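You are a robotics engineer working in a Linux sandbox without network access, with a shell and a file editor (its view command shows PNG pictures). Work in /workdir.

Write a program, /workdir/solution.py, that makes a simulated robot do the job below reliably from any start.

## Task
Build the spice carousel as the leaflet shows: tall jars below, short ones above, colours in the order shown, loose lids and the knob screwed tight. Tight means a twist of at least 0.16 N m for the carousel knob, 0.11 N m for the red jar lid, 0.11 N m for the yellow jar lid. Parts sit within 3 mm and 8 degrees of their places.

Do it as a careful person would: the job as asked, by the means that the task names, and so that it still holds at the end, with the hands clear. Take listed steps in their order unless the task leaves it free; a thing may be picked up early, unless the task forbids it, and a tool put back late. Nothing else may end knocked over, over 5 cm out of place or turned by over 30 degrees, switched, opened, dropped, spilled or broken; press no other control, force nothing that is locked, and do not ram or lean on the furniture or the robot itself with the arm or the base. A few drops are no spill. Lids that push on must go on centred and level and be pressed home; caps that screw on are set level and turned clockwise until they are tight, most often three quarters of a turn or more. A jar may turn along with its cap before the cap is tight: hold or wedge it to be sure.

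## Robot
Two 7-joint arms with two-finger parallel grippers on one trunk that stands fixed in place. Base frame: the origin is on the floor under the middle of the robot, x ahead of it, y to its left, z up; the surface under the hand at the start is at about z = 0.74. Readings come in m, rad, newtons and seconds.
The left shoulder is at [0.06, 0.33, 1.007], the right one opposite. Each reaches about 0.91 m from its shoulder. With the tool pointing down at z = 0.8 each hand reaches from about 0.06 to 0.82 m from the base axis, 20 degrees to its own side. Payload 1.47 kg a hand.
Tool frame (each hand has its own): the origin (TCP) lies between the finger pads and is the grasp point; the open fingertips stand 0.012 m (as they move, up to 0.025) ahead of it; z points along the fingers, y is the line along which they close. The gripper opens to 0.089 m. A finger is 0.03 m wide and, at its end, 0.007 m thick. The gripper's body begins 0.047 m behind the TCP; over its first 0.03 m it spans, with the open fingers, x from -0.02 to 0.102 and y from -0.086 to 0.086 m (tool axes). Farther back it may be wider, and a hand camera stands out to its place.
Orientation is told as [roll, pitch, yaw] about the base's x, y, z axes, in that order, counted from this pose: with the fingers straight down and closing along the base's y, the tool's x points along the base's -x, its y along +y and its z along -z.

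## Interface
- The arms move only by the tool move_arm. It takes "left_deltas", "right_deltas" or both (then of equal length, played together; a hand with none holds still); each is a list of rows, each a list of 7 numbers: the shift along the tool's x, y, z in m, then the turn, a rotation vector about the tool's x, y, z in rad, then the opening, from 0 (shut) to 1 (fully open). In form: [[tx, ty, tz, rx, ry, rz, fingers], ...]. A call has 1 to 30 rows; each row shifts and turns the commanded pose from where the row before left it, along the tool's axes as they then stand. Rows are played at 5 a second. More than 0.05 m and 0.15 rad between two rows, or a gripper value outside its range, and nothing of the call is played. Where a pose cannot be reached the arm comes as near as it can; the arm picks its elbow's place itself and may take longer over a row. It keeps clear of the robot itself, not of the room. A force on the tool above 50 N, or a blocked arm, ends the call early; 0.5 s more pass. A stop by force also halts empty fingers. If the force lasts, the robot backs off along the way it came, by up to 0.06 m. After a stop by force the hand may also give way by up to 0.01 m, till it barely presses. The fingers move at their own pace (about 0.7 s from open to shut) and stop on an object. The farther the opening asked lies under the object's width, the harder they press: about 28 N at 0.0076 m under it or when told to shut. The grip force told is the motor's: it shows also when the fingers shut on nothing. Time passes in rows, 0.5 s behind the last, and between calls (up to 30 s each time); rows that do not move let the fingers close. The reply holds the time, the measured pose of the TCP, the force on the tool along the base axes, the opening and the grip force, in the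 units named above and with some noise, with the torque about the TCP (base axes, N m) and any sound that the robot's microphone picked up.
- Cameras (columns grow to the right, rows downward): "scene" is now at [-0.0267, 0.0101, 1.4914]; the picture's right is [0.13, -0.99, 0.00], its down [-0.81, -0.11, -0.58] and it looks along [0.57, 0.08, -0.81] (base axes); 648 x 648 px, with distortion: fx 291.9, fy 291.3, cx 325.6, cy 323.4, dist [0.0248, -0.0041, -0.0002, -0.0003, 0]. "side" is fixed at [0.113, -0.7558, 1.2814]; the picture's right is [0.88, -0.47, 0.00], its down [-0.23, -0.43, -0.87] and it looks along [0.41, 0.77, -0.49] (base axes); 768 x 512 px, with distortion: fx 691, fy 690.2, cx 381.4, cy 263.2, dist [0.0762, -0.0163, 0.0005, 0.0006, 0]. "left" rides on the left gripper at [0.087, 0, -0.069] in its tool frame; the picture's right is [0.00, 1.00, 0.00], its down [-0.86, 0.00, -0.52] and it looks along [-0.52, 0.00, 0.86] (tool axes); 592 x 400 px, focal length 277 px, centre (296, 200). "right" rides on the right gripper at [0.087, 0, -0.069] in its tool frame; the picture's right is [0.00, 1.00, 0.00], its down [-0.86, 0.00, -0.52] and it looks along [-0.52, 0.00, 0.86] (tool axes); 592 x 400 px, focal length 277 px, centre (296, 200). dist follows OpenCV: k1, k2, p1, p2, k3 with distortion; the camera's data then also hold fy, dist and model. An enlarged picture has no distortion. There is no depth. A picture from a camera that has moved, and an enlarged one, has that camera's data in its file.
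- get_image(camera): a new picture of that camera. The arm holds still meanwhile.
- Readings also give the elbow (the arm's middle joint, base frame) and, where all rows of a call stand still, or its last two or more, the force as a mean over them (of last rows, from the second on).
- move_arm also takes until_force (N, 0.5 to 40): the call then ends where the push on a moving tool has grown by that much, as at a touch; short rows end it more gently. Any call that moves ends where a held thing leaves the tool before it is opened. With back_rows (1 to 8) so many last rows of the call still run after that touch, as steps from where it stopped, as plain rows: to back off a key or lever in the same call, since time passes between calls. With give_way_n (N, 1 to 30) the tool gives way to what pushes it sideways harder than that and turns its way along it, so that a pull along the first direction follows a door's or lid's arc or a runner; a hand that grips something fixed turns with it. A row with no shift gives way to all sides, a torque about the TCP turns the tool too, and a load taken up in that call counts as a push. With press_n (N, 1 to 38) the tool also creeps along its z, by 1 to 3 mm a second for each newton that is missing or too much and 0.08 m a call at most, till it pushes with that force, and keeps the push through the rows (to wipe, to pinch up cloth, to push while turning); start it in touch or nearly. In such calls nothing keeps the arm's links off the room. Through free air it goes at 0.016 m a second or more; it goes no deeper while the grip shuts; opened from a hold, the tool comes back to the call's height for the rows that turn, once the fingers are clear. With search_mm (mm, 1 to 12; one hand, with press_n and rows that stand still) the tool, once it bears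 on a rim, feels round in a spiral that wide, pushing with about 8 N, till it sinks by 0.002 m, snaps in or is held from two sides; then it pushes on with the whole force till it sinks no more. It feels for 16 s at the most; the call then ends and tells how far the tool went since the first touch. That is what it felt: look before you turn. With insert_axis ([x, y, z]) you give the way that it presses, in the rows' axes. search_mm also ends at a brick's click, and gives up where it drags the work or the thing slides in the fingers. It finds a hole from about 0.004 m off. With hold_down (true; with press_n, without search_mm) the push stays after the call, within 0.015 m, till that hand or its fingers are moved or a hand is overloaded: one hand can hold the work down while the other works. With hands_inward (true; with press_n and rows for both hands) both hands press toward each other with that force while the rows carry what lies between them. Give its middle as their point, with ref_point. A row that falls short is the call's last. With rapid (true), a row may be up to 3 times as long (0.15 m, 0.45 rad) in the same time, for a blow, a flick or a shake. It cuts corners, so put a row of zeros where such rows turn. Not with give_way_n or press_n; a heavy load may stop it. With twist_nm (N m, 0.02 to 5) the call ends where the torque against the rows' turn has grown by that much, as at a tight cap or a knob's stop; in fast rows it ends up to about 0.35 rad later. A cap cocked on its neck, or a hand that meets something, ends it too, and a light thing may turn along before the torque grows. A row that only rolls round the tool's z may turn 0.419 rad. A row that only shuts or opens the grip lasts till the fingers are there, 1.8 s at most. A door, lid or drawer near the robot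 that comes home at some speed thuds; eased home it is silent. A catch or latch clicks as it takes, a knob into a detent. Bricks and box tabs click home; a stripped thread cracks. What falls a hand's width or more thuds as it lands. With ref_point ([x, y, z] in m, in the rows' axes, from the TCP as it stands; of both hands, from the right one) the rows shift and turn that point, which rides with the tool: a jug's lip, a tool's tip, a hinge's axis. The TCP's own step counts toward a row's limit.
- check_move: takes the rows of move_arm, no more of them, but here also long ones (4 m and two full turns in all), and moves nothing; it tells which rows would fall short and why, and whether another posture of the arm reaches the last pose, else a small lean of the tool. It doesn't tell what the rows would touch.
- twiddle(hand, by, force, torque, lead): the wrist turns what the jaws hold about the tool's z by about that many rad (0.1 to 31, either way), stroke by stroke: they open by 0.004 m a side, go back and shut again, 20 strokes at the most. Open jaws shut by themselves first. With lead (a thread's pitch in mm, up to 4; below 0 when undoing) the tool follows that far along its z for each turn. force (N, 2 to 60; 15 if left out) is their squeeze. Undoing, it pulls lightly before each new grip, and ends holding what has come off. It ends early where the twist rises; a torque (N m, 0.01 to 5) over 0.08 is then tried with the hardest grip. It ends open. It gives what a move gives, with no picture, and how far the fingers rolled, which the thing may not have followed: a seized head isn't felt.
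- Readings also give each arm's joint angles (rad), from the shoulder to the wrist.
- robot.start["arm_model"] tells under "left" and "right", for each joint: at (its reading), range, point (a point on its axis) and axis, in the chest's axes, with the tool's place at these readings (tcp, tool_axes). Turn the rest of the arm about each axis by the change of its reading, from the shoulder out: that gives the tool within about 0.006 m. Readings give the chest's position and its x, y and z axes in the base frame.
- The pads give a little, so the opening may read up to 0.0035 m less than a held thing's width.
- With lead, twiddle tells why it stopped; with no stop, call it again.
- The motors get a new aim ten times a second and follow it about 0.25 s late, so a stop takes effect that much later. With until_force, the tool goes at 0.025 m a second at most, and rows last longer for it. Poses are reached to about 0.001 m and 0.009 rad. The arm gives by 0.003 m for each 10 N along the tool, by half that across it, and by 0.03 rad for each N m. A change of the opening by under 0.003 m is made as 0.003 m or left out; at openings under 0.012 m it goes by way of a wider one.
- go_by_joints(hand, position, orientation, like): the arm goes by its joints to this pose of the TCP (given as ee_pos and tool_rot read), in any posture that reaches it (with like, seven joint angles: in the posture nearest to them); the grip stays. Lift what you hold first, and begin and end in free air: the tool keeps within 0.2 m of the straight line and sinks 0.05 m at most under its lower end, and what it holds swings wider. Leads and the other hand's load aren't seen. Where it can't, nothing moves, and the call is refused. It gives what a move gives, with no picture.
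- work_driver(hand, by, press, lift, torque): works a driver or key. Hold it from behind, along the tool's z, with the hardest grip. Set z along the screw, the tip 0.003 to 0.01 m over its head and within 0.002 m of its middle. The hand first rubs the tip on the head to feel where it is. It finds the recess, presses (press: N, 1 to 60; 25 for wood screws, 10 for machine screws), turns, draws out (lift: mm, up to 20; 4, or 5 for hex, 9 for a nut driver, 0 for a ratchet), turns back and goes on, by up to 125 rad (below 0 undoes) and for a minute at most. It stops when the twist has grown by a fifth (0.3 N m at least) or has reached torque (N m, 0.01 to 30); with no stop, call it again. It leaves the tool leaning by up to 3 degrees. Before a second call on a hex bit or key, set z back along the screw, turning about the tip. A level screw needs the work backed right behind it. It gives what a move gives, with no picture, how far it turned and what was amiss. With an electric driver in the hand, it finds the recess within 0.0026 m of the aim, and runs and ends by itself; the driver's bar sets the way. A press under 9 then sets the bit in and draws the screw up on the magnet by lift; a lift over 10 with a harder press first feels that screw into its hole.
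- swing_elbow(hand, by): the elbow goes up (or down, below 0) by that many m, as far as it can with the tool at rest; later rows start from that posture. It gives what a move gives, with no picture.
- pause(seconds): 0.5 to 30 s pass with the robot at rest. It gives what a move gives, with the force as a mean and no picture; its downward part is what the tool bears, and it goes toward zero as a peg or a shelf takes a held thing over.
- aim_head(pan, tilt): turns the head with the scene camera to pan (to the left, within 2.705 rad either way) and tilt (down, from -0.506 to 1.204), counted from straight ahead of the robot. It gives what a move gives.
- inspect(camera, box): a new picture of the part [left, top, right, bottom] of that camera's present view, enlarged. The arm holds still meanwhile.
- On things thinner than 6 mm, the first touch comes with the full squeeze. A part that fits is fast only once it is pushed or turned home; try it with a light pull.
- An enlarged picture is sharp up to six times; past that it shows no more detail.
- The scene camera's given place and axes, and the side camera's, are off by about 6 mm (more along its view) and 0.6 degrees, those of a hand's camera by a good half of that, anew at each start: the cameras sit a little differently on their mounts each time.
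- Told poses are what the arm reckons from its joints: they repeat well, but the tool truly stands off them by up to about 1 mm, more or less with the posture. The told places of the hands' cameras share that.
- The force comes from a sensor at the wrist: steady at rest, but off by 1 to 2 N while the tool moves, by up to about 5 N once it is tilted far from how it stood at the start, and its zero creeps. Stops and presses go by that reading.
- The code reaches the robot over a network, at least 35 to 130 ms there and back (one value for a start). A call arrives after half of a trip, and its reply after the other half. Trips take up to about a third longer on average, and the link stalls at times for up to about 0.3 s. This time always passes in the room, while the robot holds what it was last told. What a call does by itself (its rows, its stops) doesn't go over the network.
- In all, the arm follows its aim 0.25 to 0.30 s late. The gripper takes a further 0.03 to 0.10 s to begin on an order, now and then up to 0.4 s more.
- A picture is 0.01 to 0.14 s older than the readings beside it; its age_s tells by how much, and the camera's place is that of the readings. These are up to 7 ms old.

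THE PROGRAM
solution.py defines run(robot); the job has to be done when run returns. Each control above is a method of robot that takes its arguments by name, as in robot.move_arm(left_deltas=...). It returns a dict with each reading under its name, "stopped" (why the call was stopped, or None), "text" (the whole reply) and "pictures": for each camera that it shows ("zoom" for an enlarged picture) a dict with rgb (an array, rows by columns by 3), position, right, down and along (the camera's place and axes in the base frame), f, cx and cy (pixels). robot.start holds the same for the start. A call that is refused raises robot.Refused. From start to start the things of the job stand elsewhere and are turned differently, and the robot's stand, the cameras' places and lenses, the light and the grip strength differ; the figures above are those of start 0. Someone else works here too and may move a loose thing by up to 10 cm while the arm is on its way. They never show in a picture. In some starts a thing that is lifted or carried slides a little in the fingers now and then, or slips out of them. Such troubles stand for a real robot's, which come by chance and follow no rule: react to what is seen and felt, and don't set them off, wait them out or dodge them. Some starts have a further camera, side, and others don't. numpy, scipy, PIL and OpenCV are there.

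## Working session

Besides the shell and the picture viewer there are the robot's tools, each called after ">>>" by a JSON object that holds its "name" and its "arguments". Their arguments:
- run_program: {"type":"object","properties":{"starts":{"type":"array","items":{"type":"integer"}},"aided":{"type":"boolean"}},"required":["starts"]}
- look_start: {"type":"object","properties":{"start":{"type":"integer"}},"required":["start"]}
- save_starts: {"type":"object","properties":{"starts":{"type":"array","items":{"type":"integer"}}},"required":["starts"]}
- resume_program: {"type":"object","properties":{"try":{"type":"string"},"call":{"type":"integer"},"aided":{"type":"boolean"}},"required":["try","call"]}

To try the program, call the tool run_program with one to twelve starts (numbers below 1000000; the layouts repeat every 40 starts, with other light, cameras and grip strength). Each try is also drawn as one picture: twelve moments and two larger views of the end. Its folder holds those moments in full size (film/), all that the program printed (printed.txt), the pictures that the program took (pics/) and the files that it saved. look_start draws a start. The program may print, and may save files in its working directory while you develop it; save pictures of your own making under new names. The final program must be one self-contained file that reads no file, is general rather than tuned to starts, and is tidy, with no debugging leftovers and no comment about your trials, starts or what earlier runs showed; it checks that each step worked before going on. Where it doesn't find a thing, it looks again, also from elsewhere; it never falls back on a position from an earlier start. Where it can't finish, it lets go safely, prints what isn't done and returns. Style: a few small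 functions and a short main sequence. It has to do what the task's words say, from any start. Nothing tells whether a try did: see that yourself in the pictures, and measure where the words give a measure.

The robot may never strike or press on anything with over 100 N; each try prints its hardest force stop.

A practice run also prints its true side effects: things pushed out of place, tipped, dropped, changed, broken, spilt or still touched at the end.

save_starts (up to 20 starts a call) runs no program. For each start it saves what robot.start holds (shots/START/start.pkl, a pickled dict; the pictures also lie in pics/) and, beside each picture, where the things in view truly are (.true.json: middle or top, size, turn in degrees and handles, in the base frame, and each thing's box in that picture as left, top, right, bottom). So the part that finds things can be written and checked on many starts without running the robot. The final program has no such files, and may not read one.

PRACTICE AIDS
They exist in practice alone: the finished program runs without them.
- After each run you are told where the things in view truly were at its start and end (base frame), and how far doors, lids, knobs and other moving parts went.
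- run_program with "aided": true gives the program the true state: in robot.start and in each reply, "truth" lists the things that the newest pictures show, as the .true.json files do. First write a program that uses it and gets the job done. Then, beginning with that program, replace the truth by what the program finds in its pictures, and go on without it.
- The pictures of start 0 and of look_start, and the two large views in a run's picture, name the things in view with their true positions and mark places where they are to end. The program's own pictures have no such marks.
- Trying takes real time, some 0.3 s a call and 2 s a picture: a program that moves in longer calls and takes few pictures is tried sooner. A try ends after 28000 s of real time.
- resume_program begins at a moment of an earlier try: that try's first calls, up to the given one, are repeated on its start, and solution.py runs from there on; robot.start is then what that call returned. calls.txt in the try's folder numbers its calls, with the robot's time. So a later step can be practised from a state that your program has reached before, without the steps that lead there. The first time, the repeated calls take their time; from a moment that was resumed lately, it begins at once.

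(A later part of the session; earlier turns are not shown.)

>>> {"name": "run_program", "arguments": {"starts": [39,40,43,45,46,47,48,50,51,52,55,56]}}

```text
start 39: the program ran to its end; ended at 1901 s after 1289 calls; force stops 0; side effects: none; picture: runs/040_start39/film.png
truly, at the start (base frame, m): carousel foot middle [0.72, 0.085, 0.831], turned -89.0 degrees; glide ring middle [0.589, 0.122, 0.75], turned -89.0 degrees; spacer sleeve middle [0.594, 0.056, 0.781], turned 123.0 degrees; carousel tray middle [0.767, 0.344, 0.761], turned 43.0 degrees; paprika jar middle [0.587, 0.317, 0.787], turned -132.0 degrees; cumin jar middle [0.538, 0.392, 0.787], turned -21.0 degrees; oregano jar middle [0.561, 0.517, 0.788], turned -18.0 degrees; salt jar middle [0.488, 0.471, 0.788], turned 156.0 degrees; pepper jar middle [0.507, 0.24, 0.788], turned 133.0 degrees; garlic jar middle [0.505, 0.32, 0.788], turned 133.0 degrees; carousel tray middle [0.734, -0.13, 0.761], turned -89.0 degrees; chili jar middle [0.594, -0.118, 0.772], turned 96.0 degrees; turmeric jar middle [0.517, -0.24, 0.773], turned -153.0 degrees; coriander jar middle [0.698, -0.26, 0.773], turned -52.0 degrees; thyme jar middle [0.616, -0.235, 0.773], turned -87.0 degrees; cloves jar middle [0.515, -0.16, 0.773], turned 133.0 degrees
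truly, at the end (base frame, m): carousel foot middle [0.719, 0.085, 0.831], turned -89.0 degrees; glide ring middle [0.72, 0.085, 0.768], turned -120.0 degrees; spacer sleeve middle [0.72, 0.086, 0.837], turned 107.0 degrees; carousel tray middle [0.719, 0.085, 0.787], turned -119.0 degrees; paprika jar middle [0.668, 0.056, 0.818], turned 142.0 degrees; cumin jar middle [0.72, 0.026, 0.818], turned 150.0 degrees; oregano jar middle [0.771, 0.057, 0.819], turned 140.0 degrees; salt jar middle [0.768, 0.114, 0.819], turned -37.0 degrees; pepper jar middle [0.717, 0.143, 0.819], turned 37.0 degrees; garlic jar middle [0.667, 0.113, 0.819], turned 98.0 degrees; carousel tray middle [0.719, 0.085, 0.887], turned -120.0 degrees; chili jar middle [0.669, 0.057, 0.903], turned 106.0 degrees; turmeric jar middle [0.721, 0.028, 0.904], turned 170.0 degrees; coriander jar middle [0.77, 0.057, 0.904], turned -28.0 degrees; thyme jar middle [0.77, 0.114, 0.904], turned -83.0 degrees; cloves jar middle [0.718, 0.144, 0.904], turned 139.0 degrees
DONE troubles 0 resurveys 0

start 40: the program ran to its end; ended at 1694 s after 1106 calls; force stops 0; side effects: none; picture: runs/040_start40/film.png
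truly, at the start (base frame, m): carousel foot middle [0.624, 0.089, 0.831], turned -89.0 degrees; glide ring middle [0.493, 0.097, 0.75], turned -4.0 degrees; spacer sleeve middle [0.489, -0.17, 0.781], turned -43.0 degrees; carousel tray middle [0.725, 0.326, 0.761], turned 62.0 degrees; paprika jar middle [0.449, 0.333, 0.787], turned 84.0 degrees; cumin jar middle [0.566, 0.226, 0.787], turned -80.0 degrees; oregano jar middle [0.576, 0.486, 0.788], turned -152.0 degrees; salt jar middle [0.429, 0.483, 0.788], turned -24.0 degrees; pepper jar middle [0.374, 0.3, 0.788], turned -123.0 degrees; garlic jar middle [0.362, 0.399, 0.788], turned -132.0 degrees; carousel tray middle [0.637, -0.126, 0.761], turned -89.0 degrees; chili jar middle [0.579, -0.289, 0.772], turned -140.0 degrees; turmeric jar middle [0.387, -0.243, 0.773], turned -52.0 degrees; coriander jar middle [0.495, -0.033, 0.773], turned -116.0 degrees; thyme jar middle [0.488, -0.268, 0.773], turned -148.0 degrees; cloves jar middle [0.417, -0.154, 0.773], turned 133.0 degrees
truly, at the end (base frame, m): carousel foot middle [0.623, 0.089, 0.831], turned -89.0 degrees; glide ring middle [0.624, 0.089, 0.768], turned 83.0 degrees; spacer sleeve middle [0.623, 0.089, 0.837], turned 6.0 degrees; carousel tray middle [0.624, 0.089, 0.787], turned -69.0 degrees; paprika jar middle [0.57, 0.068, 0.818], turned 21.0 degrees; cumin jar middle [0.615, 0.032, 0.818], turned 115.0 degrees; oregano jar middle [0.669, 0.053, 0.819], turned 0.0 degrees; salt jar middle [0.678, 0.109, 0.819], turned 155.0 degrees; pepper jar middle [0.633, 0.146, 0.819], turned 101.0 degrees; garlic jar middle [0.579, 0.126, 0.819], turned 167.0 degrees; carousel tray middle [0.623, 0.089, 0.887], turned 49.0 degrees; chili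 jar middle [0.569, 0.07, 0.903], turned 9.0 degrees; turmeric jar middle [0.611, 0.033, 0.904], turned 92.0 degrees; coriander jar middle [0.668, 0.052, 0.904], turned 0.0 degrees; thyme jar middle [0.678, 0.108, 0.904], turned -1.0 degrees; cloves jar middle [0.633, 0.146, 0.904], turned -79.0 degrees
DONE troubles 0 resurveys 0

start 43: the program ran to its end; ended at 1972 s after 1240 calls; force stops 0; side effects: none; picture: runs/040_start43/film.png
truly, at the start (base frame, m): carousel foot middle [0.61, 0.053, 0.831], turned -90.0 degrees; glide ring middle [0.479, 0.234, 0.75], turned -96.0 degrees; spacer sleeve middle [0.596, 0.184, 0.781], turned 90.0 degrees; carousel tray middle [0.636, 0.355, 0.761], turned -16.0 degrees; paprika jar middle [0.489, 0.363, 0.787], turned -77.0 degrees; cumin jar middle [0.48, 0.173, 0.787], turned 95.0 degrees; oregano jar middle [0.368, 0.322, 0.788], turned -42.0 degrees; salt jar middle [0.673, 0.196, 0.788], turned -30.0 degrees; pepper jar middle [0.361, 0.203, 0.788], turned -79.0 degrees; garlic jar middle [0.432, 0.541, 0.778], turned 63.0 degrees; carousel tray middle [0.618, -0.176, 0.761], turned -84.0 degrees; chili jar middle [0.48, -0.147, 0.772], turned 95.0 degrees; turmeric jar middle [0.377, -0.362, 0.773], turned 105.0 degrees; coriander jar middle [0.48, -0.067, 0.773], turned -117.0 degrees; thyme jar middle [0.488, -0.4, 0.771], turned -121.0 degrees; cloves jar middle [0.38, -0.188, 0.773], turned 59.0 degrees
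truly, at the end (base frame, m): carousel foot middle [0.61, 0.053, 0.831], turned -90.0 degrees; glide ring middle [0.61, 0.052, 0.768], turned -12.0 degrees; spacer sleeve middle [0.609, 0.052, 0.837], turned 90.0 degrees; carousel tray middle [0.61, 0.053, 0.787], turned -134.0 degrees; paprika jar middle [0.555, 0.037, 0.818], turned -156.0 degrees; cumin jar middle [0.597, -0.004, 0.818], turned -91.0 degrees; oregano jar middle [0.653, 0.013, 0.819], turned 179.0 degrees; salt jar middle [0.665, 0.07, 0.819], turned -171.0 degrees; pepper jar middle [0.625, 0.109, 0.819], turned 171.0 degrees; garlic jar middle [0.568, 0.093, 0.819], turned -111.0 degrees; carousel tray middle [0.61, 0.053, 0.887], turned -13.0 degrees; chili jar middle [0.554, 0.038, 0.903], turned -162.0 degrees; turmeric jar middle [0.596, -0.003, 0.904], turned -156.0 degrees; coriander jar middle [0.653, 0.014, 0.904], turned -15.0 degrees; thyme jar middle [0.665, 0.069, 0.904], turned 36.0 degrees; cloves jar middle [0.624, 0.11, 0.904], turned 111.0 degrees
DONE troubles 0 resurveys 1

start 45: the program ran to its end; ended at 2431 s after 1672 calls; force stops 0; side effects: none; picture: runs/040_start45/film.png
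truly, at the start (base frame, m): carousel foot middle [0.734, 0.042, 0.831], turned -91.0 degrees; glide ring middle [0.487, 0.212, 0.75], turned -82.0 degrees; spacer sleeve middle [0.568, 0.238, 0.781], turned -40.0 degrees; carousel tray middle [0.749, 0.256, 0.761], turned -91.0 degrees; paprika jar middle [0.626, 0.238, 0.787], turned 9.0 degrees; cumin jar middle [0.512, 0.325, 0.787], turned -102.0 degrees; oregano jar middle [0.707, 0.408, 0.788], turned 151.0 degrees; salt jar middle [0.589, 0.398, 0.788], turned -29.0 degrees; pepper jar middle [0.597, 0.472, 0.788], turned -176.0 degrees; garlic jar middle [0.53, 0.129, 0.788], turned -25.0 degrees; carousel tray middle [0.739, -0.174, 0.761], turned -91.0 degrees; chili jar middle [0.721, -0.294, 0.772], turned 95.0 degrees; turmeric jar middle [0.516, -0.201, 0.773], turned -29.0 degrees; coriander jar middle [0.568, -0.113, 0.773], turned -139.0 degrees; thyme jar middle [0.685, -0.367, 0.773], turned 44.0 degrees; cloves jar middle [0.616, -0.384, 0.773], turned 83.0 degrees
truly, at the end (base frame, m): carousel foot middle [0.735, 0.041, 0.831], turned -92.0 degrees; glide ring middle [0.735, 0.041, 0.768], turned 13.0 degrees; spacer sleeve middle [0.735, 0.04, 0.837], turned -56.0 degrees; carousel tray middle [0.735, 0.041, 0.787], turned 152.0 degrees; paprika jar middle [0.678, 0.039, 0.818], turned -74.0 degrees; cumin jar middle [0.708, -0.01, 0.818], turned 163.0 degrees; oregano jar middle [0.766, -0.008, 0.819], turned -93.0 degrees; salt jar middle [0.794, 0.044, 0.819], turned -153.0 degrees; pepper jar middle [0.761, 0.092, 0.819], turned 60.0 degrees; garlic jar middle [0.705, 0.09, 0.819], turned -135.0 degrees; carousel tray middle [0.735, 0.04, 0.887], turned -27.0 degrees; chili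 jar middle [0.678, 0.036, 0.903], turned 160.0 degrees; turmeric jar middle [0.709, -0.013, 0.904], turned 36.0 degrees; coriander jar middle [0.765, -0.009, 0.904], turned -87.0 degrees; thyme jar middle [0.793, 0.042, 0.904], turned 103.0 degrees; cloves jar middle [0.762, 0.091, 0.904], turned -146.0 degrees
DONE troubles 3 resurveys 3

start 46: the program ran to its end; ended at 1813 s after 1123 calls; force stops 0; side effects: none; picture: runs/040_start46/film.png
truly, at the start (base frame, m): carousel foot middle [0.682, -0.098, 0.831], turned -93.0 degrees; glide ring middle [0.554, -0.051, 0.75], turned -93.0 degrees; spacer sleeve middle [0.492, -0.111, 0.781], turned -173.0 degrees; carousel tray middle [0.802, 0.104, 0.761], turned -56.0 degrees; paprika jar middle [0.499, 0.336, 0.787], turned -122.0 degrees; cumin jar middle [0.635, 0.094, 0.787], turned -40.0 degrees; oregano jar middle [0.478, 0.171, 0.788], turned -106.0 degrees; salt jar middle [0.494, 0.245, 0.788], turned -49.0 degrees; pepper jar middle [0.446, 0.059, 0.788], turned -165.0 degrees; garlic jar middle [0.647, 0.261, 0.788], turned -39.0 degrees; carousel tray middle [0.68, -0.313, 0.761], turned -93.0 degrees; chili jar middle [0.541, -0.291, 0.772], turned 92.0 degrees; turmeric jar middle [0.458, -0.365, 0.773], turned -23.0 degrees; coriander jar middle [0.487, -0.192, 0.773], turned 136.0 degrees; thyme jar middle [0.631, -0.485, 0.773], turned -75.0 degrees; cloves jar middle [0.55, -0.368, 0.773], turned 59.0 degrees
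truly, at the end (base frame, m): carousel foot middle [0.682, -0.098, 0.831], turned -93.0 degrees; glide ring middle [0.683, -0.099, 0.768], turned -153.0 degrees; spacer sleeve middle [0.682, -0.098, 0.837], turned -169.0 degrees; carousel tray middle [0.683, -0.098, 0.787], turned -178.0 degrees; paprika jar middle [0.631, -0.071, 0.818], turned 107.0 degrees; cumin jar middle [0.633, -0.13, 0.818], turned 12.0 degrees; oregano jar middle [0.683, -0.156, 0.819], turned -116.0 degrees; salt jar middle [0.733, -0.127, 0.819], turned 172.0 degrees; pepper jar middle [0.733, -0.068, 0.819], turned 85.0 degrees; garlic jar middle [0.682, -0.04, 0.819], turned -135.0 degrees; carousel tray middle [0.682, -0.099, 0.887], turned -61.0 degrees; chili jar middle [0.631, -0.07, 0.903], turned 173.0 degrees; turmeric jar middle [0.632, -0.127, 0.904], turned 37.0 degrees; coriander jar middle [0.681, -0.156, 0.904], turned 96.0 degrees; thyme jar middle [0.731, -0.13, 0.904], turned -26.0 degrees; cloves jar middle [0.733, -0.07, 0.904], turned 142.0 degrees
DONE troubles 0 resurveys 1

start 47: the program ran to its end; ended at 1800 s after 1164 calls; force stops 0; side effects: none; picture: runs/040_start47/film.png
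truly, at the start (base frame, m): carousel foot middle [0.686, 0.056, 0.831], turned -92.0 degrees; glide ring middle [0.631, 0.209, 0.75], turned -32.0 degrees; spacer sleeve middle [0.525, 0.013, 0.781], turned 25.0 degrees; carousel tray middle [0.72, 0.38, 0.761], turned 83.0 degrees; paprika jar middle [0.572, 0.317, 0.787], turned -118.0 degrees; cumin jar middle [0.733, 0.207, 0.787], turned 84.0 degrees; oregano jar middle [0.473, 0.315, 0.788], turned 131.0 degrees; salt jar middle [0.557, 0.453, 0.788], turned 149.0 degrees; pepper jar middle [0.439, 0.204, 0.788], turned 96.0 degrees; garlic jar middle [0.463, 0.473, 0.788], turned -119.0 degrees; carousel tray middle [0.689, -0.159, 0.761], turned -92.0 degrees; chili jar middle [0.557, -0.131, 0.772], turned 45.0 degrees; turmeric jar middle [0.445, -0.19, 0.773], turned -130.0 degrees; coriander jar middle [0.552, -0.059, 0.773], turned -119.0 degrees; thyme jar middle [0.517, -0.336, 0.773], turned 22.0 degrees; cloves jar middle [0.545, -0.221, 0.773], turned -153.0 degrees
truly, at the end (base frame, m): carousel foot middle [0.686, 0.057, 0.831], turned -92.0 degrees; glide ring middle [0.686, 0.057, 0.768], turned 105.0 degrees; spacer sleeve middle [0.687, 0.057, 0.837], turned 22.0 degrees; carousel tray middle [0.686, 0.056, 0.787], turned 79.0 degrees; paprika jar middle [0.63, 0.067, 0.818], turned -123.0 degrees; cumin jar middle [0.648, 0.011, 0.818], turned 158.0 degrees; oregano jar middle [0.706, 0.001, 0.819], turned 160.0 degrees; salt jar middle [0.744, 0.046, 0.819], turned -46.0 degrees; pepper jar middle [0.725, 0.1, 0.819], turned -37.0 degrees; garlic jar middle [0.668, 0.11, 0.819], turned -139.0 degrees; carousel tray middle [0.687, 0.057, 0.887], turned 20.0 degrees; chili jar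 middle [0.63, 0.067, 0.903], turned 149.0 degrees; turmeric jar middle [0.649, 0.012, 0.904], turned -9.0 degrees; coriander jar middle [0.707, 0.002, 0.904], turned -23.0 degrees; thyme jar middle [0.745, 0.046, 0.904], turned 142.0 degrees; cloves jar middle [0.723, 0.102, 0.904], turned -50.0 degrees
DONE troubles 1 resurveys 1

start 48: the program ran to its end; ended at 2152 s after 1434 calls; force stops 0; side effects: none; picture: runs/040_start48/film.png
truly, at the start (base frame, m): carousel foot middle [0.654, -0.012, 0.831], turned -90.0 degrees; glide ring middle [0.437, 0.216, 0.75], turned -53.0 degrees; spacer sleeve middle [0.532, 0.031, 0.781], turned 23.0 degrees; carousel tray middle [0.665, 0.203, 0.761], turned -90.0 degrees; paprika jar middle [0.53, 0.207, 0.787], turned 59.0 degrees; cumin jar middle [0.491, 0.388, 0.787], turned 63.0 degrees; oregano jar middle [0.596, 0.408, 0.788], turned -86.0 degrees; salt jar middle [0.624, 0.344, 0.788], turned -100.0 degrees; pepper jar middle [0.529, 0.278, 0.788], turned 29.0 degrees; garlic jar middle [0.493, 0.137, 0.788], turned 106.0 degrees; carousel tray middle [0.662, -0.227, 0.761], turned -90.0 degrees; chili jar middle [0.522, -0.211, 0.772], turned 95.0 degrees; turmeric jar middle [0.625, -0.38, 0.773], turned -106.0 degrees; coriander jar middle [0.51, -0.048, 0.773], turned -180.0 degrees; thyme jar middle [0.465, -0.393, 0.773], turned 130.0 degrees; cloves jar middle [0.552, -0.374, 0.773], turned -114.0 degrees
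truly, at the end (base frame, m): carousel foot middle [0.693, -0.062, 0.831], turned -91.0 degrees; glide ring middle [0.693, -0.062, 0.768], turned -38.0 degrees; spacer sleeve middle [0.693, -0.063, 0.837], turned -14.0 degrees; carousel tray middle [0.694, -0.062, 0.787], turned -29.0 degrees; paprika jar middle [0.665, -0.012, 0.818], turned 124.0 degrees; cumin jar middle [0.636, -0.062, 0.818], turned 100.0 degrees; oregano jar middle [0.667, -0.113, 0.819], turned -32.0 degrees; salt jar middle [0.725, -0.112, 0.819], turned -1.0 degrees; pepper jar middle [0.751, -0.061, 0.819], turned 82.0 degrees; garlic jar middle [0.722, -0.012, 0.819], turned 9.0 degrees; carousel tray middle [0.693, -0.063, 0.887], turned 150.0 degrees; chili jar middle [0.664, -0.013, 0.903], turned -92.0 degrees; turmeric jar middle [0.636, -0.064, 0.904], turned 122.0 degrees; coriander jar middle [0.665, -0.114, 0.904], turned 38.0 degrees; thyme jar middle [0.722, -0.114, 0.904], turned 17.0 degrees; cloves jar middle [0.751, -0.063, 0.904], turned 177.0 degrees
DONE troubles 2 resurveys 2

start 50: the program ran to its end; ended at 2001 s after 1273 calls; force stops 0; side effects: none; picture: runs/040_start50/film.png
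truly, at the start (base frame, m): carousel foot middle [0.749, -0.012, 0.831], turned -91.0 degrees; glide ring middle [0.619, 0.029, 0.75], turned -91.0 degrees; spacer sleeve middle [0.624, -0.023, 0.781], turned 67.0 degrees; carousel tray middle [0.857, 0.2, 0.761], turned -149.0 degrees; paprika jar middle [0.627, 0.212, 0.787], turned -123.0 degrees; cumin jar middle [0.611, 0.092, 0.787], turned -37.0 degrees; oregano jar middle [0.546, 0.369, 0.788], turned -27.0 degrees; salt jar middle [0.623, 0.323, 0.788], turned -48.0 degrees; pepper jar middle [0.514, 0.155, 0.788], turned -118.0 degrees; garlic jar middle [0.504, 0.28, 0.788], turned -134.0 degrees; carousel tray middle [0.756, -0.227, 0.761], turned -91.0 degrees; chili jar middle [0.616, -0.21, 0.772], turned 94.0 degrees; turmeric jar middle [0.617, -0.278, 0.773], turned -142.0 degrees; coriander jar middle [0.586, -0.124, 0.773], turned 86.0 degrees; thyme jar middle [0.659, -0.394, 0.773], turned 117.0 degrees; cloves jar middle [0.502, -0.252, 0.773], turned -6.0 degrees
truly, at the end (base frame, m): carousel foot middle [0.748, -0.013, 0.831], turned -91.0 degrees; glide ring middle [0.749, -0.013, 0.768], turned -160.0 degrees; spacer sleeve middle [0.749, -0.012, 0.837], turned 50.0 degrees; carousel tray middle [0.748, -0.013, 0.787], turned -121.0 degrees; paprika jar middle [0.699, 0.016, 0.818], turned -87.0 degrees; cumin jar middle [0.697, -0.041, 0.818], turned 16.0 degrees; oregano jar middle [0.749, -0.071, 0.819], turned -23.0 degrees; salt jar middle [0.797, -0.042, 0.819], turned 93.0 degrees; pepper jar middle [0.798, 0.014, 0.819], turned -66.0 degrees; garlic jar middle [0.749, 0.045, 0.819], turned -126.0 degrees; carousel tray middle [0.748, -0.012, 0.887], turned 117.0 degrees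; chili jar middle [0.698, 0.019, 0.903], turned -79.0 degrees; turmeric jar middle [0.697, -0.038, 0.904], turned 52.0 degrees; coriander jar middle [0.747, -0.07, 0.904], turned -87.0 degrees; thyme jar middle [0.798, -0.042, 0.904], turned 18.0 degrees; cloves jar middle [0.799, 0.016, 0.904], turned -163.0 degrees
DONE troubles 1 resurveys 1

start 51: the program ran to its end; ended at 3832 s after 2766 calls; force stops 0; side effects: none; picture: runs/040_start51/film.png
truly, at the start (base frame, m): carousel foot middle [0.73, 0.074, 0.831], turned -90.0 degrees; glide ring middle [0.581, 0.078, 0.75], turned -89.0 degrees; spacer sleeve middle [0.514, -0.079, 0.781], turned 98.0 degrees; carousel tray middle [0.763, 0.329, 0.761], turned -153.0 degrees; paprika jar middle [0.599, 0.354, 0.787], turned 169.0 degrees; cumin jar middle [0.588, 0.273, 0.787], turned -125.0 degrees; oregano jar middle [0.503, 0.154, 0.788], turned -113.0 degrees; salt jar middle [0.518, 0.471, 0.788], turned 126.0 degrees; pepper jar middle [0.497, 0.221, 0.788], turned -6.0 degrees; garlic jar middle [0.504, 0.331, 0.788], turned 8.0 degrees; carousel tray middle [0.741, -0.141, 0.761], turned -90.0 degrees; chili jar middle [0.545, -0.31, 0.772], turned 33.0 degrees; turmeric jar middle [0.5, -0.229, 0.773], turned -97.0 degrees; coriander jar middle [0.615, -0.151, 0.773], turned 87.0 degrees; thyme jar middle [0.625, -0.322, 0.773], turned 47.0 degrees; cloves jar middle [0.493, -0.146, 0.773], turned -91.0 degrees
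truly, at the end (base frame, m): carousel foot middle [0.728, 0.074, 0.831], turned -94.0 degrees; glide ring middle [0.729, 0.074, 0.768], turned 45.0 degrees; spacer sleeve middle [0.728, 0.073, 0.837], turned 85.0 degrees; carousel tray middle [0.728, 0.074, 0.787], turned 58.0 degrees; paprika jar middle [0.677, 0.047, 0.818], turned -159.0 degrees; cumin jar middle [0.726, 0.017, 0.818], turned -62.0 degrees; oregano jar middle [0.778, 0.044, 0.819], turned 131.0 degrees; salt jar middle [0.78, 0.102, 0.819], turned -42.0 degrees; pepper jar middle [0.731, 0.132, 0.819], turned -143.0 degrees; garlic jar middle [0.68, 0.105, 0.819], turned -107.0 degrees; carousel tray middle [0.728, 0.074, 0.887], turned 177.0 degrees; chili jar middle [0.675, 0.048, 0.903], turned -57.0 degrees; turmeric jar middle [0.725, 0.017, 0.904], turned 165.0 degrees; coriander jar middle [0.776, 0.044, 0.904], turned 34.0 degrees; thyme jar middle [0.779, 0.102, 0.904], turned 10.0 degrees; cloves jar middle [0.73, 0.132, 0.904], turned -175.0 degrees
DONE troubles 0 resurveys 1

start 52: the program ran to its end; ended at 2106 s after 1376 calls; force stops 0; side effects: none; picture: runs/040_start52/film.png
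truly, at the start (base frame, m): carousel foot middle [0.694, 0.128, 0.831], turned -90.0 degrees; glide ring middle [0.556, 0.121, 0.75], turned -26.0 degrees; spacer sleeve middle [0.437, 0.163, 0.781], turned -174.0 degrees; carousel tray middle [0.777, 0.338, 0.761], turned -166.0 degrees; paprika jar middle [0.552, 0.402, 0.787], turned -32.0 degrees; cumin jar middle [0.567, 0.284, 0.787], turned -51.0 degrees; oregano jar middle [0.439, 0.525, 0.788], turned 53.0 degrees; salt jar middle [0.646, 0.508, 0.788], turned 34.0 degrees; pepper jar middle [0.438, 0.268, 0.788], turned 169.0 degrees; garlic jar middle [0.486, 0.398, 0.788], turned -84.0 degrees; carousel tray middle [0.703, -0.087, 0.761], turned -90.0 degrees; chili jar middle [0.563, -0.072, 0.772], turned 95.0 degrees; turmeric jar middle [0.489, -0.151, 0.773], turned -158.0 degrees; coriander jar middle [0.455, -0.002, 0.773], turned 22.0 degrees; thyme jar middle [0.595, -0.234, 0.773], turned 144.0 degrees; cloves jar middle [0.478, -0.088, 0.773], turned 87.0 degrees
truly, at the end (base frame, m): carousel foot middle [0.693, 0.128, 0.831], turned -91.0 degrees; glide ring middle [0.694, 0.128, 0.768], turned 93.0 degrees; spacer sleeve middle [0.693, 0.128, 0.837], turned -160.0 degrees; carousel tray middle [0.694, 0.128, 0.787], turned 36.0 degrees; paprika jar middle [0.637, 0.122, 0.818], turned 88.0 degrees; cumin jar middle [0.67, 0.075, 0.818], turned 22.0 degrees; oregano jar middle [0.729, 0.082, 0.819], turned -134.0 degrees; salt jar middle [0.752, 0.134, 0.819], turned -156.0 degrees; pepper jar middle [0.717, 0.18, 0.819], turned 15.0 degrees; garlic jar middle [0.66, 0.174, 0.819], turned 161.0 degrees; carousel tray middle [0.694, 0.128, 0.887], turned 36.0 degrees; chili jar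 middle [0.636, 0.123, 0.903], turned -102.0 degrees; turmeric jar middle [0.671, 0.076, 0.904], turned -40.0 degrees; coriander jar middle [0.727, 0.082, 0.904], turned 154.0 degrees; thyme jar middle [0.751, 0.135, 0.904], turned -64.0 degrees; cloves jar middle [0.716, 0.182, 0.904], turned -124.0 degrees
DONE troubles 2 resurveys 2

start 55: the program ran to its end; ended at 4398 s after 3205 calls; force stops 0; side effects: none; picture: runs/040_start55/film.png
truly, at the start (base frame, m): carousel foot middle [0.738, 0.05, 0.831], turned -88.0 degrees; glide ring middle [0.466, 0.373, 0.75], turned 163.0 degrees; spacer sleeve middle [0.629, -0.265, 0.781], turned 65.0 degrees; carousel tray middle [0.755, 0.273, 0.761], turned 13.0 degrees; paprika jar middle [0.596, 0.324, 0.787], turned 171.0 degrees; cumin jar middle [0.603, 0.164, 0.787], turned 97.0 degrees; oregano jar middle [0.495, 0.44, 0.788], turned 96.0 degrees; salt jar middle [0.645, 0.457, 0.788], turned 151.0 degrees; pepper jar middle [0.521, 0.201, 0.788], turned 134.0 degrees; garlic jar middle [0.518, 0.281, 0.788], turned 134.0 degrees; carousel tray middle [0.757, -0.164, 0.761], turned -88.0 degrees; chili jar middle [0.718, -0.306, 0.772], turned -22.0 degrees; turmeric jar middle [0.518, -0.126, 0.773], turned -168.0 degrees; coriander jar middle [0.525, 0.132, 0.773], turned 93.0 degrees; thyme jar middle [0.494, -0.275, 0.773], turned -88.0 degrees; cloves jar middle [0.639, -0.333, 0.773], turned 146.0 degrees
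truly, at the end (base frame, m): carousel foot middle [0.739, 0.05, 0.831], turned -77.0 degrees; glide ring middle [0.739, 0.05, 0.768], turned 60.0 degrees; spacer sleeve middle [0.74, 0.05, 0.837], turned 99.0 degrees; carousel tray middle [0.74, 0.05, 0.787], turned 161.0 degrees; paprika jar middle [0.684, 0.039, 0.818], turned 55.0 degrees; cumin jar middle [0.722, -0.005, 0.818], turned -169.0 degrees; oregano jar middle [0.777, 0.007, 0.819], turned -149.0 degrees; salt jar middle [0.796, 0.061, 0.819], turned -41.0 degrees; pepper jar middle [0.76, 0.105, 0.819], turned -76.0 degrees; garlic jar middle [0.703, 0.095, 0.819], turned 92.0 degrees; carousel tray middle [0.74, 0.05, 0.887], turned -140.0 degrees; chili jar middle [0.682, 0.039, 0.903], turned -31.0 degrees; turmeric jar middle [0.721, -0.005, 0.904], turned 104.0 degrees; coriander jar middle [0.776, 0.004, 0.904], turned 21.0 degrees; thyme jar middle [0.797, 0.061, 0.904], turned -143.0 degrees; cloves jar middle [0.758, 0.104, 0.904], turned 151.0 degrees
DONE troubles 1 resurveys 1

start 56: the program ran to its end; ended at 1696 s after 1081 calls; force stops 0; side effects: none; picture: runs/040_start56/film.png
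truly, at the start (base frame, m): carousel foot middle [0.635, -0.051, 0.831], turned -91.0 degrees; glide ring middle [0.506, -0.008, 0.75], turned -91.0 degrees; spacer sleeve middle [0.501, 0.161, 0.781], turned -57.0 degrees; carousel tray middle [0.716, 0.192, 0.761], turned 179.0 degrees; paprika jar middle [0.613, 0.329, 0.787], turned -166.0 degrees; cumin jar middle [0.508, 0.072, 0.787], turned 94.0 degrees; oregano jar middle [0.454, 0.389, 0.788], turned -4.0 degrees; salt jar middle [0.46, 0.325, 0.788], turned 177.0 degrees; pepper jar middle [0.429, 0.114, 0.788], turned 131.0 degrees; garlic jar middle [0.575, 0.162, 0.788], turned 158.0 degrees; carousel tray middle [0.64, -0.266, 0.761], turned -91.0 degrees; chili jar middle [0.486, -0.23, 0.772], turned 63.0 degrees; turmeric jar middle [0.45, -0.494, 0.772], turned 180.0 degrees; coriander jar middle [0.639, -0.39, 0.773], turned -173.0 degrees; thyme jar middle [0.531, -0.406, 0.773], turned 178.0 degrees; cloves jar middle [0.395, -0.287, 0.773], turned 113.0 degrees
truly, at the end (base frame, m): carousel foot middle [0.636, -0.051, 0.831], turned -91.0 degrees; glide ring middle [0.636, -0.051, 0.768], turned -83.0 degrees; spacer sleeve middle [0.637, -0.051, 0.837], turned -49.0 degrees; carousel tray middle [0.636, -0.051, 0.787], turned -118.0 degrees; paprika jar middle [0.585, -0.024, 0.818], turned -112.0 degrees; cumin jar middle [0.586, -0.082, 0.818], turned 166.0 degrees; oregano jar middle [0.639, -0.109, 0.819], turned 53.0 degrees; salt jar middle [0.687, -0.078, 0.819], turned -99.0 degrees; pepper jar middle [0.686, -0.02, 0.819], turned -146.0 degrees; garlic jar middle [0.634, 0.007, 0.819], turned -42.0 degrees; carousel tray middle [0.637, -0.051, 0.887], turned 3.0 degrees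; chili jar middle [0.585, -0.024, 0.903], turned 131.0 degrees; turmeric jar middle [0.588, -0.084, 0.904], turned 37.0 degrees; coriander jar middle [0.639, -0.109, 0.904], turned -102.0 degrees; thyme jar middle [0.689, -0.077, 0.904], turned -97.0 degrees; cloves jar middle [0.686, -0.02, 0.904], turned -165.0 degrees
DONE troubles 0 resurveys 0
```

```bash
cd /workdir; cp -r dev /tmp/dev_040; for r in runs/040_*; do echo "== $r $(grep -h "tight after" $r/log.txt | tr '\n' ';')"; grep -h "^Trouble" $r/log.txt | cut -c1-140| head -8; done; for s in 51 55; do grep "^==" runs/040_start$s/log.txt | awk '{printf "%s:%s ", $2, $(NF-4)}'; echo; done
```

```text
== runs/040_start39 [384/50] tight after 6.35;[522/58] tight after 6.36;[1046/96] tight after 6.36;[1275/114] tight after 37.86;
== runs/040_start40 [363/48] tight after 6.31;[498/58] tight after 6.34;[895/98] tight after 6.48;[1092/116] tight after 37.47;
== runs/040_start43 [480/75] tight after 6.32;[620/85] tight after 6.32;[993/126] tight after 6.55;[1226/149] tight after 37.39;
== runs/040_start45 [498/72] tight after 6.36;[621/80] tight after 6.33;[1146/158] tight after 6.33;[1658/182] tight after 37.42;
Trouble: the left arm was stopped: stopped in row 2 (left hand): the held thing left the tool; the commanded pose is now the measured one
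Trouble: the right arm was stopped: stopped in row 8 (right hand): the held thing left the tool; the commanded pose is now the measured one
Trouble: the right arm was stopped: stopped in row 8 (right hand): the held thing left the tool; the commanded pose is now the measured one
== runs/040_start46 [455/69] tight after 6.41;[577/77] tight after 6.36;[929/113] tight after 6.32;[1109/126] tight after 37.26;
== runs/040_start47 [421/54] tight after 6.35;[546/62] tight after 6.35;[912/100] tight after 6.36;[1150/127] tight after 37.85;
Trouble: a jar has left its pocket
== runs/040_start48 [518/82] tight after 6.32;[644/90] tight after 6.37;[1013/128] tight after 6.36;[1420/143] tight after 37.73;
Trouble: the wood foot isn't where it should be
Trouble: the left arm was stopped: stopped in row 2 (left hand): the held thing left the tool; the commanded pose is now the measured one
== runs/040_start50 [430/55] tight after 6.32;[561/63] tight after 6.42;[945/103] tight after 6.02;[1259/139] tight after 37.51;
Trouble: the left arm was stopped: stopped in row 2 (left hand): the held thing left the tool; the commanded pose is now the measured one
== runs/040_start51 [452/67] tight after 6.59;[570/75] tight after 6.36;[922/113] tight after 6.33;[2731/123] tight after 56.16;
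== runs/040_start52 [432/65] tight after 6.45;[561/73] tight after 6.38;[1128/131] tight after 6.43;[1362/154] tight after 38.51;
Trouble: the left arm was stopped: stopped in row 2 (left hand): the held thing left the tool; the commanded pose is now the measured one
Trouble: the right arm was stopped: stopped in row 2 (right hand): the held thing left the tool; the commanded pose is now the measured one
== runs/040_start55 [426/55] tight after 6.32;[553/63] tight after 6.34;[996/116] tight after 6.43;[3169/135] tight after 56.91;
Trouble: the right arm was stopped: stopped in row 2 (right hand): the held thing left the tool; the commanded pose is now the measured one
== runs/040_start56 [347/46] tight after 6.39;[473/56] tight after 6.51;[855/99] tight after 6.53;[1067/117] tight after 37.34;
0:26 1:57 2:88 3:113 4:139 5:165 6:191 7:252 8:278 9:357 10:463 11:488 12:581 13:591 14:621 15:645 16:671 17:696 18:720 19:745 20:773 21:800 22:826 23:933 24:943 25:948 26:989 27:2735 
0:26 1:58 2:88 3:115 4:148 5:172 6:197 7:223 8:298 9:324 10:437 11:462 12:564 13:575 14:617 15:648 16:671 17:695 18:721 19:744 20:771 21:848 22:871 23:1007 24:1017 25:1060 26:1123 27:3173 
```

```bash
cd /workdir; for s in 51 55; do echo "### $s"; sed -n '/== 25/,$p' runs/040_start$s/log.txt | grep -v "step" | cut -c1-120 | awk 'NR<10 || NR%9==0' | head -50;  tail -14 runs/040_start$s/log.txt | cut -c1-130; done
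```

```text
### 51
== 25 knob call 948 clock 1429.0 real 1145
[954/118]    refit wood tray 1.0 [ 0.8 -0.1] -0.4 [0.7297 0.0749 0.872 ] [-0.     0.006] -2.602
[954/118] take wood knob [0.5009 0.0616 0.7605] left hold 0 head -2.43 -0.52 cost 0.15 0.0
[980/122]    in hand 0.98 [-0.1 -0.2 -0.1] 0.0325
[985/122]    lowered False [ 0.6915 -0.6067  0.9036] [1.2 1.5 2.3]
== 26 knob call 989 clock 1492.1 real 1173
[989/122] knob left 1 1.5707963267948966
[994/123]    refit wood tray 0.98 [ 0.4 -0.1] 0.2 [0.7301 0.0748 0.872 ] [0.002 0.008] -2.604
[1034/123]    stroke 18.85 True 0.0 [ 1.   0.7 -0.2] 0.0319 0.9693
[1214/123]    stroke 38.76 True 0.185 [ 1.8  1.3 -0.3] 0.0319 0.9652
[1359/123]    stroke 40.55 True 0.026 [2.6 3.  0.1] 0.0328 0.9653
[1513/123]    stroke 42.2 True 0.008 [-0.3  1.9  0.1] 0.0325 0.9653
[1662/123]    stroke 43.88 True 0.022 [1.4 2.  0. ] 0.0325 0.9648
[1821/123]    stroke 45.61 True -0.006 [ 4.5  1.3 -0.5] 0.0328 0.9651
[1965/123]    stroke 47.56 True -0.014 [ 3.7  0.8 -0.8] 0.0325 0.965
[2108/123]    stroke 49.09 True 0.036 [ 2.2  0.8 -0.4] 0.0325 0.9654
[2263/123]    stroke 50.91 True 0.044 [ 3.3  0.3 -0.5] 0.0328 0.9652
[2405/123]    stroke 52.39 True 0.034 [ 2.   1.4 -0.6] 0.0325 0.965
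[2563/123]    stroke 54.23 True -0.014 [ 1.8  1.6 -0.3] 0.0328 0.9653
[2731/123]    stroke 56.16 True 0.305 [ 1.1  2.5 -0.7] 0.0328 0.9651
[2756/126]    refit wood tray 1.1 [ 0.4 -0.6] -0.5 [0.7276 0.0743 0.872 ] [0.002 0.004] -2.657
[2731/123]    stroke 56.16 True 0.305 [ 1.1  2.5 -0.7] 0.0328 0.9651
[2731/123] tight after 56.16
== 27 last check of the colours call 2735 clock 3788.0 real 3227
[2740/124]    refit wood tray 0.88 [-0.5 -0.6] 0.5 [0.7298 0.0743 0.772 ] [-0.002  0.008] -2.638
[2740/124]    refit wood tray 0.89 [-1.7 -0.5] -0.1 [0.7284 0.0743 0.872 ] [-0.001  0.004] -2.67
[2740/124] offset 0.032
[2740/124] turn 0.032 by white short jar left 2
[2745/125]    refit wood tray 1.11 [-1.2  0.6] -1.3 [0.7272 0.0748 0.872 ] [0.005 0.007] -2.673
[2745/125]    refit white short jar 1.03 [0.8 0.5] -1.2 [0.679  0.1064 0.877 ] [-0.007  0.037] -2.673
[2756/126]    refit wood tray 1.1 [ 0.4 -0.6] -0.5 [0.7276 0.0743 0.872 ] [0.002 0.004] -2.657
[2761/127]    refit wood tray 0.89 [1.1 0.2] 0.3 [0.7288 0.0743 0.772 ] [-0.002  0.004] -2.645
[2761/127]    refit wood tray 0.95 [-0.3  0.4] -0.6 [0.7273 0.0747 0.872 ] [-0.    -0.008] -2.643
[2761/127] offset -0.001
DONE troubles 0 resurveys 1
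### 55
== 25 knob call 1060 clock 1583.9 real 1278
[1065/126]    refit wood tray 1.06 [-0.9 -0.5] -1.2 [0.7382 0.05   0.872 ] [-0.001  0.004] 3.135
[1065/126] take wood knob [0.5836 0.1142 0.7603] right hold 0 head -3.0 0.79 cost 0.29 0.0
[1081/129]    check: (row 14: the arm is stretched; short by 0.02 m and 0.209 rad; another posture of the arm reaches th
[1081/129] Replan
[1087/130]    refit wood tray 1.02 [-0.3 -0.8] -0.8 [0.7379 0.0492 0.872 ] [-0.002  0.002] 3.135
[1087/130] take wood knob [0.583  0.1153 0.7602] left hold 0 head -3.0 -0.52 cost 0.29 0.0
[1114/134]    in hand 0.93 [-0.5 -0.  -0.1] 0.0324
[1119/134]    lowered False [0.7479 0.4125 0.1576] [2.9 2.1 0.9]
[1189/135]    stroke 6.32 True -0.001 [-0.2  1.6 -0.9] 0.0324 0.9684
[1298/135]    stroke 16.7 True 0.014 [-0.3  1.4 -0.9] 0.0324 0.9669
[1406/135]    stroke 27.05 True -0.069 [ 0.7  2.7 -1.3] 0.0329 0.9644
[1495/135]    stroke 36.92 True -0.044 [ 0.7  3.  -1.2] 0.0324 0.9626
[1625/135]    stroke 38.96 True 0.111 [ 3.4  0.9 -1.2] 0.0315 0.962
[1716/135]    stroke 39.9 True 0.175 [ 2.3  2.4 -1.6] 0.032 0.9623
[1814/135]    stroke 41.28 True 0.005 [ 1.7  4.2 -0.6] 0.032 0.9617
[1936/135]    stroke 42.63 True 0.005 [ 4.7  2.  -1.2] 0.0324 0.9624
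[2077/135]    stroke 44.29 True -0.014 [ 5.4  2.3 -1.7] 0.0324 0.9626
[2212/135]    stroke 45.76 True 0.029 [ 3.1  2.2 -1.3] 0.032 0.9618
[2340/135]    stroke 47.14 True -0.013 [ 4.9  2.3 -1.1] 0.0324 0.9618
[2444/135]    stroke 48.49 True 0.089 [ 2.5  3.2 -1.2] 0.0315 0.9618
[2553/135]    stroke 49.64 True 0.15 [ 2.3  3.5 -1.2] 0.032 0.9623
[2660/135]    stroke 50.99 True -0.043 [ 3.9  4.8 -0.8] 0.0329 0.962
[2762/135]    stroke 52.11 False 0.049 [ 5.6  4.4 -1.1] 0.0324 0.9619
[2851/135]    stroke 53.3 True 0.008 [ 1.9  4.5 -1. ] 0.0324 0.9623
[2960/135]    stroke 54.44 True 0.031 [ 2.5  2.6 -1.4] 0.032 0.9621
[3084/135]    stroke 55.73 True 0.235 [ 3.3  3.7 -1. ] 0.032 0.9622
[3178/136]    refit wood tray 0.79 [1.7 0.2] -0.4 [0.7398 0.0497 0.772 ] [0.011 0.01 ] -2.962
[3200/139] offset 0.005
[3169/135]    stroke 56.91 True 0.39 [ 3.2  2.7 -0.6] 0.032 0.9623
[3169/135] tight after 56.91
== 27 last check of the colours call 3173 clock 4351.2 real 3667
[3178/136]    refit wood tray 0.79 [1.7 0.2] -0.4 [0.7398 0.0497 0.772 ] [0.011 0.01 ] -2.962
[3178/136]    refit wood tray 0.9 [ 1.6 -0.4] 0.2 [0.7401 0.049  0.872 ] [ 0.007 -0.001] -2.92
[3178/136] offset -0.042
[3178/136] turn -0.042 by white short jar left 2
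[3183/137]    refit wood tray 1.03 [-0.1 -0.1] -0.6 [0.74  0.049 0.872] [-0.004  0.004] -2.92
[3183/137]    refit white short jar 0.83 [ 0.5 -1.2] -0.6 [0.7011 0.0903 0.8767] [-0.011  0.035] -2.92
[3195/138]    refit wood tray 1.0 [0.1 0.4] -0.8 [0.7401 0.0493 0.872 ] [-0.002  0.003] -2.952
[3200/139]    refit wood tray 0.9 [-0.1  1.3] -0.2 [0.7397 0.0505 0.772 ] [0.016 0.01 ] -2.951
[3200/139]    refit wood tray 0.96 [-0.1  0.4] 0.3 [0.7399 0.0497 0.872 ] [ 0.016 -0.002] -2.956
[3200/139] offset 0.005
DONE troubles 1 resurveys 1
```

```bash
cd /workdir; sed -n '/== 26/,$p' runs/040_start51/log.txt | awk '/stroke 3[5-9]/{f=1} f' | head -48 | cut -c1-90; echo; sed -n '/== 26/,$p' runs/040_start55/log.txt | awk '/stroke 3[6-9]/{f=1} f' | head -48 | cut -c1-90
```

```text
[1105/123]    stroke 37.58 True 0.015 [ 2.   1.7 -0.4] 0.0319 0.9648
[1109/123]      step 0.12 [2.5 1.5 0.1]
[1111/123]      step 0.129 [3.  1.8 0.2]
[1113/123]      step 0.127 [4.5 1.4 0.1]
[1115/123]      step 0.108 [2.3 1.4 0.5]
[1121/123]    stroke 37.73 True 0.035 [3.6 0.2 0. ] 0.0325 0.9652
[1129/123]      step 0.112 [2.1 0.7 0.1]
[1131/123]      step 0.131 [ 2.2  0.9 -0.1]
[1133/123]      step 0.106 [1.7 1.3 0.1]
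[1135/123]      step 0.136 [1.9 1.2 0.1]
[1137/123]      step 0.166 [1.8 1.1 0.2]
[1139/123]      step 0.128 [ 2.   0.9 -0.4]
[1139/123]    stroke 37.97 True 0.128 [ 2.   0.9 -0.4] 0.0319 0.9656
[1144/123]      step 0.126 [3.  1.9 0. ]
[1148/123]      step 0.104 [2.3 1.7 0. ]
[1155/123]    stroke 38.1 True 0.032 [4.  1.2 0.1] 0.0328 0.9648
[1161/123]      step 0.134 [3.  1.3 0.2]
[1163/123]      step 0.14 [2.  1.2 0.3]
[1169/123]      step 0.109 [ 3.4 -0.8  0.3]
[1171/123]      step 0.137 [ 4.8 -0.2 -0.2]
[1173/123]      step 0.167 [2.1 0.  0.1]
[1175/123]      step 0.22 [ 3.  -1.3 -0.1]
[1175/123]    stroke 38.34 True 0.22 [ 3.  -1.3 -0.1] 0.0319 0.9648
[1182/123]      step 0.184 [ 3.9 -0.6  0.1]
[1184/123]      step 0.122 [ 3.8 -0.5 -0.3]
[1188/123]      step 0.134 [ 5.2 -1.5 -0.1]
[1190/123]    stroke 38.5 False 0.049 [ 5.6 -1.   0.1] 0.0325 0.9653
[1195/123]    stroke 38.52 True 0.049 [2.1 0.7 0. ] 0.0325 0.9646
[1206/123]      step 0.128 [2.5 1.5 0.2]
[1208/123]      step 0.132 [ 1.5  1.8 -0.1]
[1210/123]      step 0.125 [1.5 1.3 0.3]
[1212/123]      step 0.185 [ 1.6  1.3 -0.1]
[1214/123]      step 0.185 [ 1.8  1.3 -0.3]
[1214/123]    stroke 38.76 True 0.185 [ 1.8  1.3 -0.3] 0.0319 0.9652
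[1219/123]      step 0.146 [1.7 1.5 0.2]
[1221/123]      step 0.139 [2.9 1.6 0. ]
[1223/123]      step 0.149 [4.6 0.9 0. ]
[1225/123]      step 0.116 [1.5 1.2 0. ]
[1229/123]    stroke 38.91 True 0.034 [ 3.3  1.4 -0.1] 0.0328 0.9652
[1233/123]      step 0.109 [ 2.5  1.6 -0.2]
[1243/123]      step 0.101 [1.3 1.7 0.1]
[1245/123]      step 0.143 [ 1.4  1.5 -0.2]
[1247/123]      step 0.137 [ 1.7  1.  -0.4]
[1247/123]    stroke 39.14 True 0.137 [ 1.7  1.  -0.4] 0.0319 0.9653
[1253/123]      step 0.143 [2.4 1.  0.2]
[1255/123]      step 0.142 [2.  0.9 0.1]
[1257/123]      step 0.131 [2.8 1.2 0. ]
[1261/123]    stroke 39.27 True 0.043 [3.1 1.7 0. ] 0.0328 0.9649

[1495/135]    stroke 36.92 True -0.044 [ 0.7  3.  -1.2] 0.0324 0.9626
[1506/135]    stroke 37.46 True -0.021 [ 2.1  2.1 -1.2] 0.0329 0.9622
[1510/135]      step 0.175 [3.6 2.4 1.5]
[1512/135]      step 0.163 [ 3.1  2.2 -0.8]
[1516/135]    stroke 37.72 True 0.042 [ 1.3  3.1 -1.2] 0.032 0.962
[1520/135]      step 0.195 [ 3.4  1.7 -1.1]
[1524/135]      step 0.147 [ 4.3  2.6 -1.3]
[1528/135]    stroke 37.85 True -0.067 [ 3.8  3.1 -1.2] 0.0324 0.9623
[1541/135]      step 0.139 [ 2.7  2.6 -1.3]
[1545/135]      step 0.126 [ 2.2  2.5 -1.3]
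[1547/135]      step 0.154 [ 2.3  1.8 -1.2]
[1551/135]    stroke 38.12 True 0.046 [ 5.4  2.3 -1. ] 0.0324 0.9617
[1555/135]      step 0.167 [ 3.4  1.8 -1.3]
[1557/135]      step 0.136 [ 4.   3.  -1.3]
[1563/135]    stroke 38.21 True 0.005 [ 3.5  2.4 -1. ] 0.0324 0.9616
[1576/135]    stroke 38.4 True 0.049 [ 2.5  3.  -1.1] 0.032 0.9626
[1591/135]    stroke 38.62 True 0.04 [ 2.   4.1 -0.9] 0.032 0.9621
[1597/135]      step 0.15 [ 5.9  2.  -1.2]
[1604/135]    stroke 38.72 True 0.029 [ 4.1  0.5 -1.2] 0.032 0.9623
[1611/135]      step 0.103 [3.7 2.7 1. ]
[1613/135]      step 0.118 [5.7 2.1 0.8]
[1615/135]      step 0.127 [ 3.   2.7 -0.9]
[1617/135]      step 0.109 [ 6.2  1.  -1.4]
[1621/135]      step 0.119 [ 3.8 -0.3 -1.1]
[1625/135]      step 0.111 [ 3.4  0.9 -1.2]
[1625/135]    stroke 38.96 True 0.111 [ 3.4  0.9 -1.2] 0.0315 0.962
[1632/135]      step 0.226 [ 3.9  2.3 -1. ]
[1634/135]      step 0.154 [ 4.   2.5 -1. ]
[1636/135]      step 0.148 [ 6.4  1.9 -1.2]
[1638/135]    stroke 39.08 False -0.029 [ 5.7  2.1 -1.1] 0.0324 0.9616
[1640/135]    stroke 39.1 True -0.029 [ 3.7  3.6 -0.6] 0.0329 0.9616
[1644/135]      step 0.241 [ 4.4  2.2 -1. ]
[1646/135]      step 0.186 [ 4.4  2.6 -1. ]
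[1648/135]    stroke 39.18 False 0.033 [ 5.9  2.2 -0.9] 0.0324 0.9617
[1650/135]    stroke 39.2 True 0.033 [ 6.7  1.3 -1.5] 0.0324 0.9614
[1665/135]      step 0.169 [ 2.5  2.5 -1.4]
[1667/135]      step 0.102 [ 2.4  2.1 -1.5]
[1669/135]      step 0.12 [ 2.6  2.3 -1.6]
[1671/135]      step 0.165 [ 2.1  2.5 -1.6]
[1671/135]    stroke 39.43 True 0.165 [ 2.1  2.5 -1.6] 0.032 0.9623
[1675/135]      step 0.153 [ 4.   3.  -1.5]
[1677/135]      step 0.173 [ 4.1  2.9 -1.4]
[1679/135]      step 0.158 [ 6.4  2.3 -1.2]
[1681/135]    stroke 39.56 False -0.009 [ 5.6  2.4 -1.3] 0.0324 0.9628
[1686/135]    stroke 39.58 True -0.009 [ 5.4  2.4 -1.3] 0.0329 0.9622
[1690/135]      step 0.176 [ 3.5  2.6 -1.1]
[1698/135]    stroke 39.67 True 0.017 [ 2.9  2.  -1. ] 0.0324 0.9624
[1702/135]      step 0.102 [ 2.4  2.5 -1.5]
```

```bash
cd /workdir; for r in runs/040_start{39,40,43,45,46,47,48,50,52,56}; do echo "## $r $(grep ' knob [lr]' $r/log.txt | cut -d' ' -f3-5 | cut -c1-14)"; sed -n '/== 26/,$p' $r/log.txt | grep -B16 "tight after" | grep -v "tight after" | awk '/step/{printf "%s ", $3} /stroke/{printf "| S %s %s; ", $3, $5}'; echo; done; sed -n 1195,1215p runs/040_start51/calls.txt | cut -c1-200
```

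```text
## runs/040_start39 left 1 1.57079
| S 37.71 0.0; 0.142 0.157 0.24 0.171 0.261 | S 37.86 0.261; 
## runs/040_start40 left 2 2.87979
| S 37.24 0.0; 0.13 0.12 0.201 0.181 0.181 0.21 0.181 0.271 | S 37.47 0.271; 
## runs/040_start43 right 1 2.3561
| S 4.71 0.0; | S 9.42 0.0; | S 37.37 0.0; 0.282 | S 37.39 0.282; 
## runs/040_start45 left 0 1.57079
| S 23.18 0.096; | S 24.27 0.006; | S 31.43 0.026; | S 37.08 -0.05; 0.112 0.151 0.129 0.214 0.184 0.234 0.2 0.243 | S 37.31 0.243; 0.2 0.263 | S 37.42 0.263; 
## runs/040_start46 right 2 2.3561
| S 37.02 0.0; 0.121 0.151 0.161 0.171 0.232 0.181 0.192 0.283 | S 37.26 0.283; 
## runs/040_start47 left 1 2.35619
| S 4.7 0.0; | S 37.5 -0.026; 0.198 0.171 0.15 0.18 0.211 0.251 0.182 0.14 | S 37.73 0.14; 0.192 0.246 0.222 0.261 | S 37.85 0.261; 
## runs/040_start48 right 0 2.3561
0.165 0.171 0.204 0.194 0.18 0.233 0.195 | S 37.53 0.195; 0.107 0.105 0.173 0.219 0.225 0.197 0.307 | S 37.73 0.307; 
## runs/040_start50 right 0 1.5707
| S 15.73 0.0; | S 25.17 0.0; | S 29.91 0.0; | S 37.26 0.0; 0.193 0.226 0.214 0.162 0.156 0.211 0.16 | S 37.5 0.033; 0.275 | S 37.51 0.275; 
## runs/040_start52 left 1 2.35619
| S 38.48 0.0; 0.276 | S 38.51 0.276; 
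## runs/040_start56 right 2 2.3561
| S 37.17 0.0; 0.173 0.181 0.191 0.192 0.242 0.26 | S 37.34 0.26; 
1195 1876.6 s move_arm
1196 1878.1 s move_arm
1197 1879.1 s move_arm
1198 1880.3 s pause
1199 1881.7 s move_arm
1200 1882.8 s pause
1201 1884.1 s move_arm
1202 1885.2 s pause
1203 1886.5 s move_arm
1204 1887.6 s pause
1205 1888.9 s move_arm
1206 1890.0 s pause
1207 1891.3 s move_arm
1208 1892.4 s pause
1209 1893.7 s move_arm
1210 1894.8 s pause
1211 1896.1 s move_arm
1212 1897.2 s pause
1213 1898.5 s move_arm
1214 1899.6 s pause
1215 1901.3 s move_arm
```

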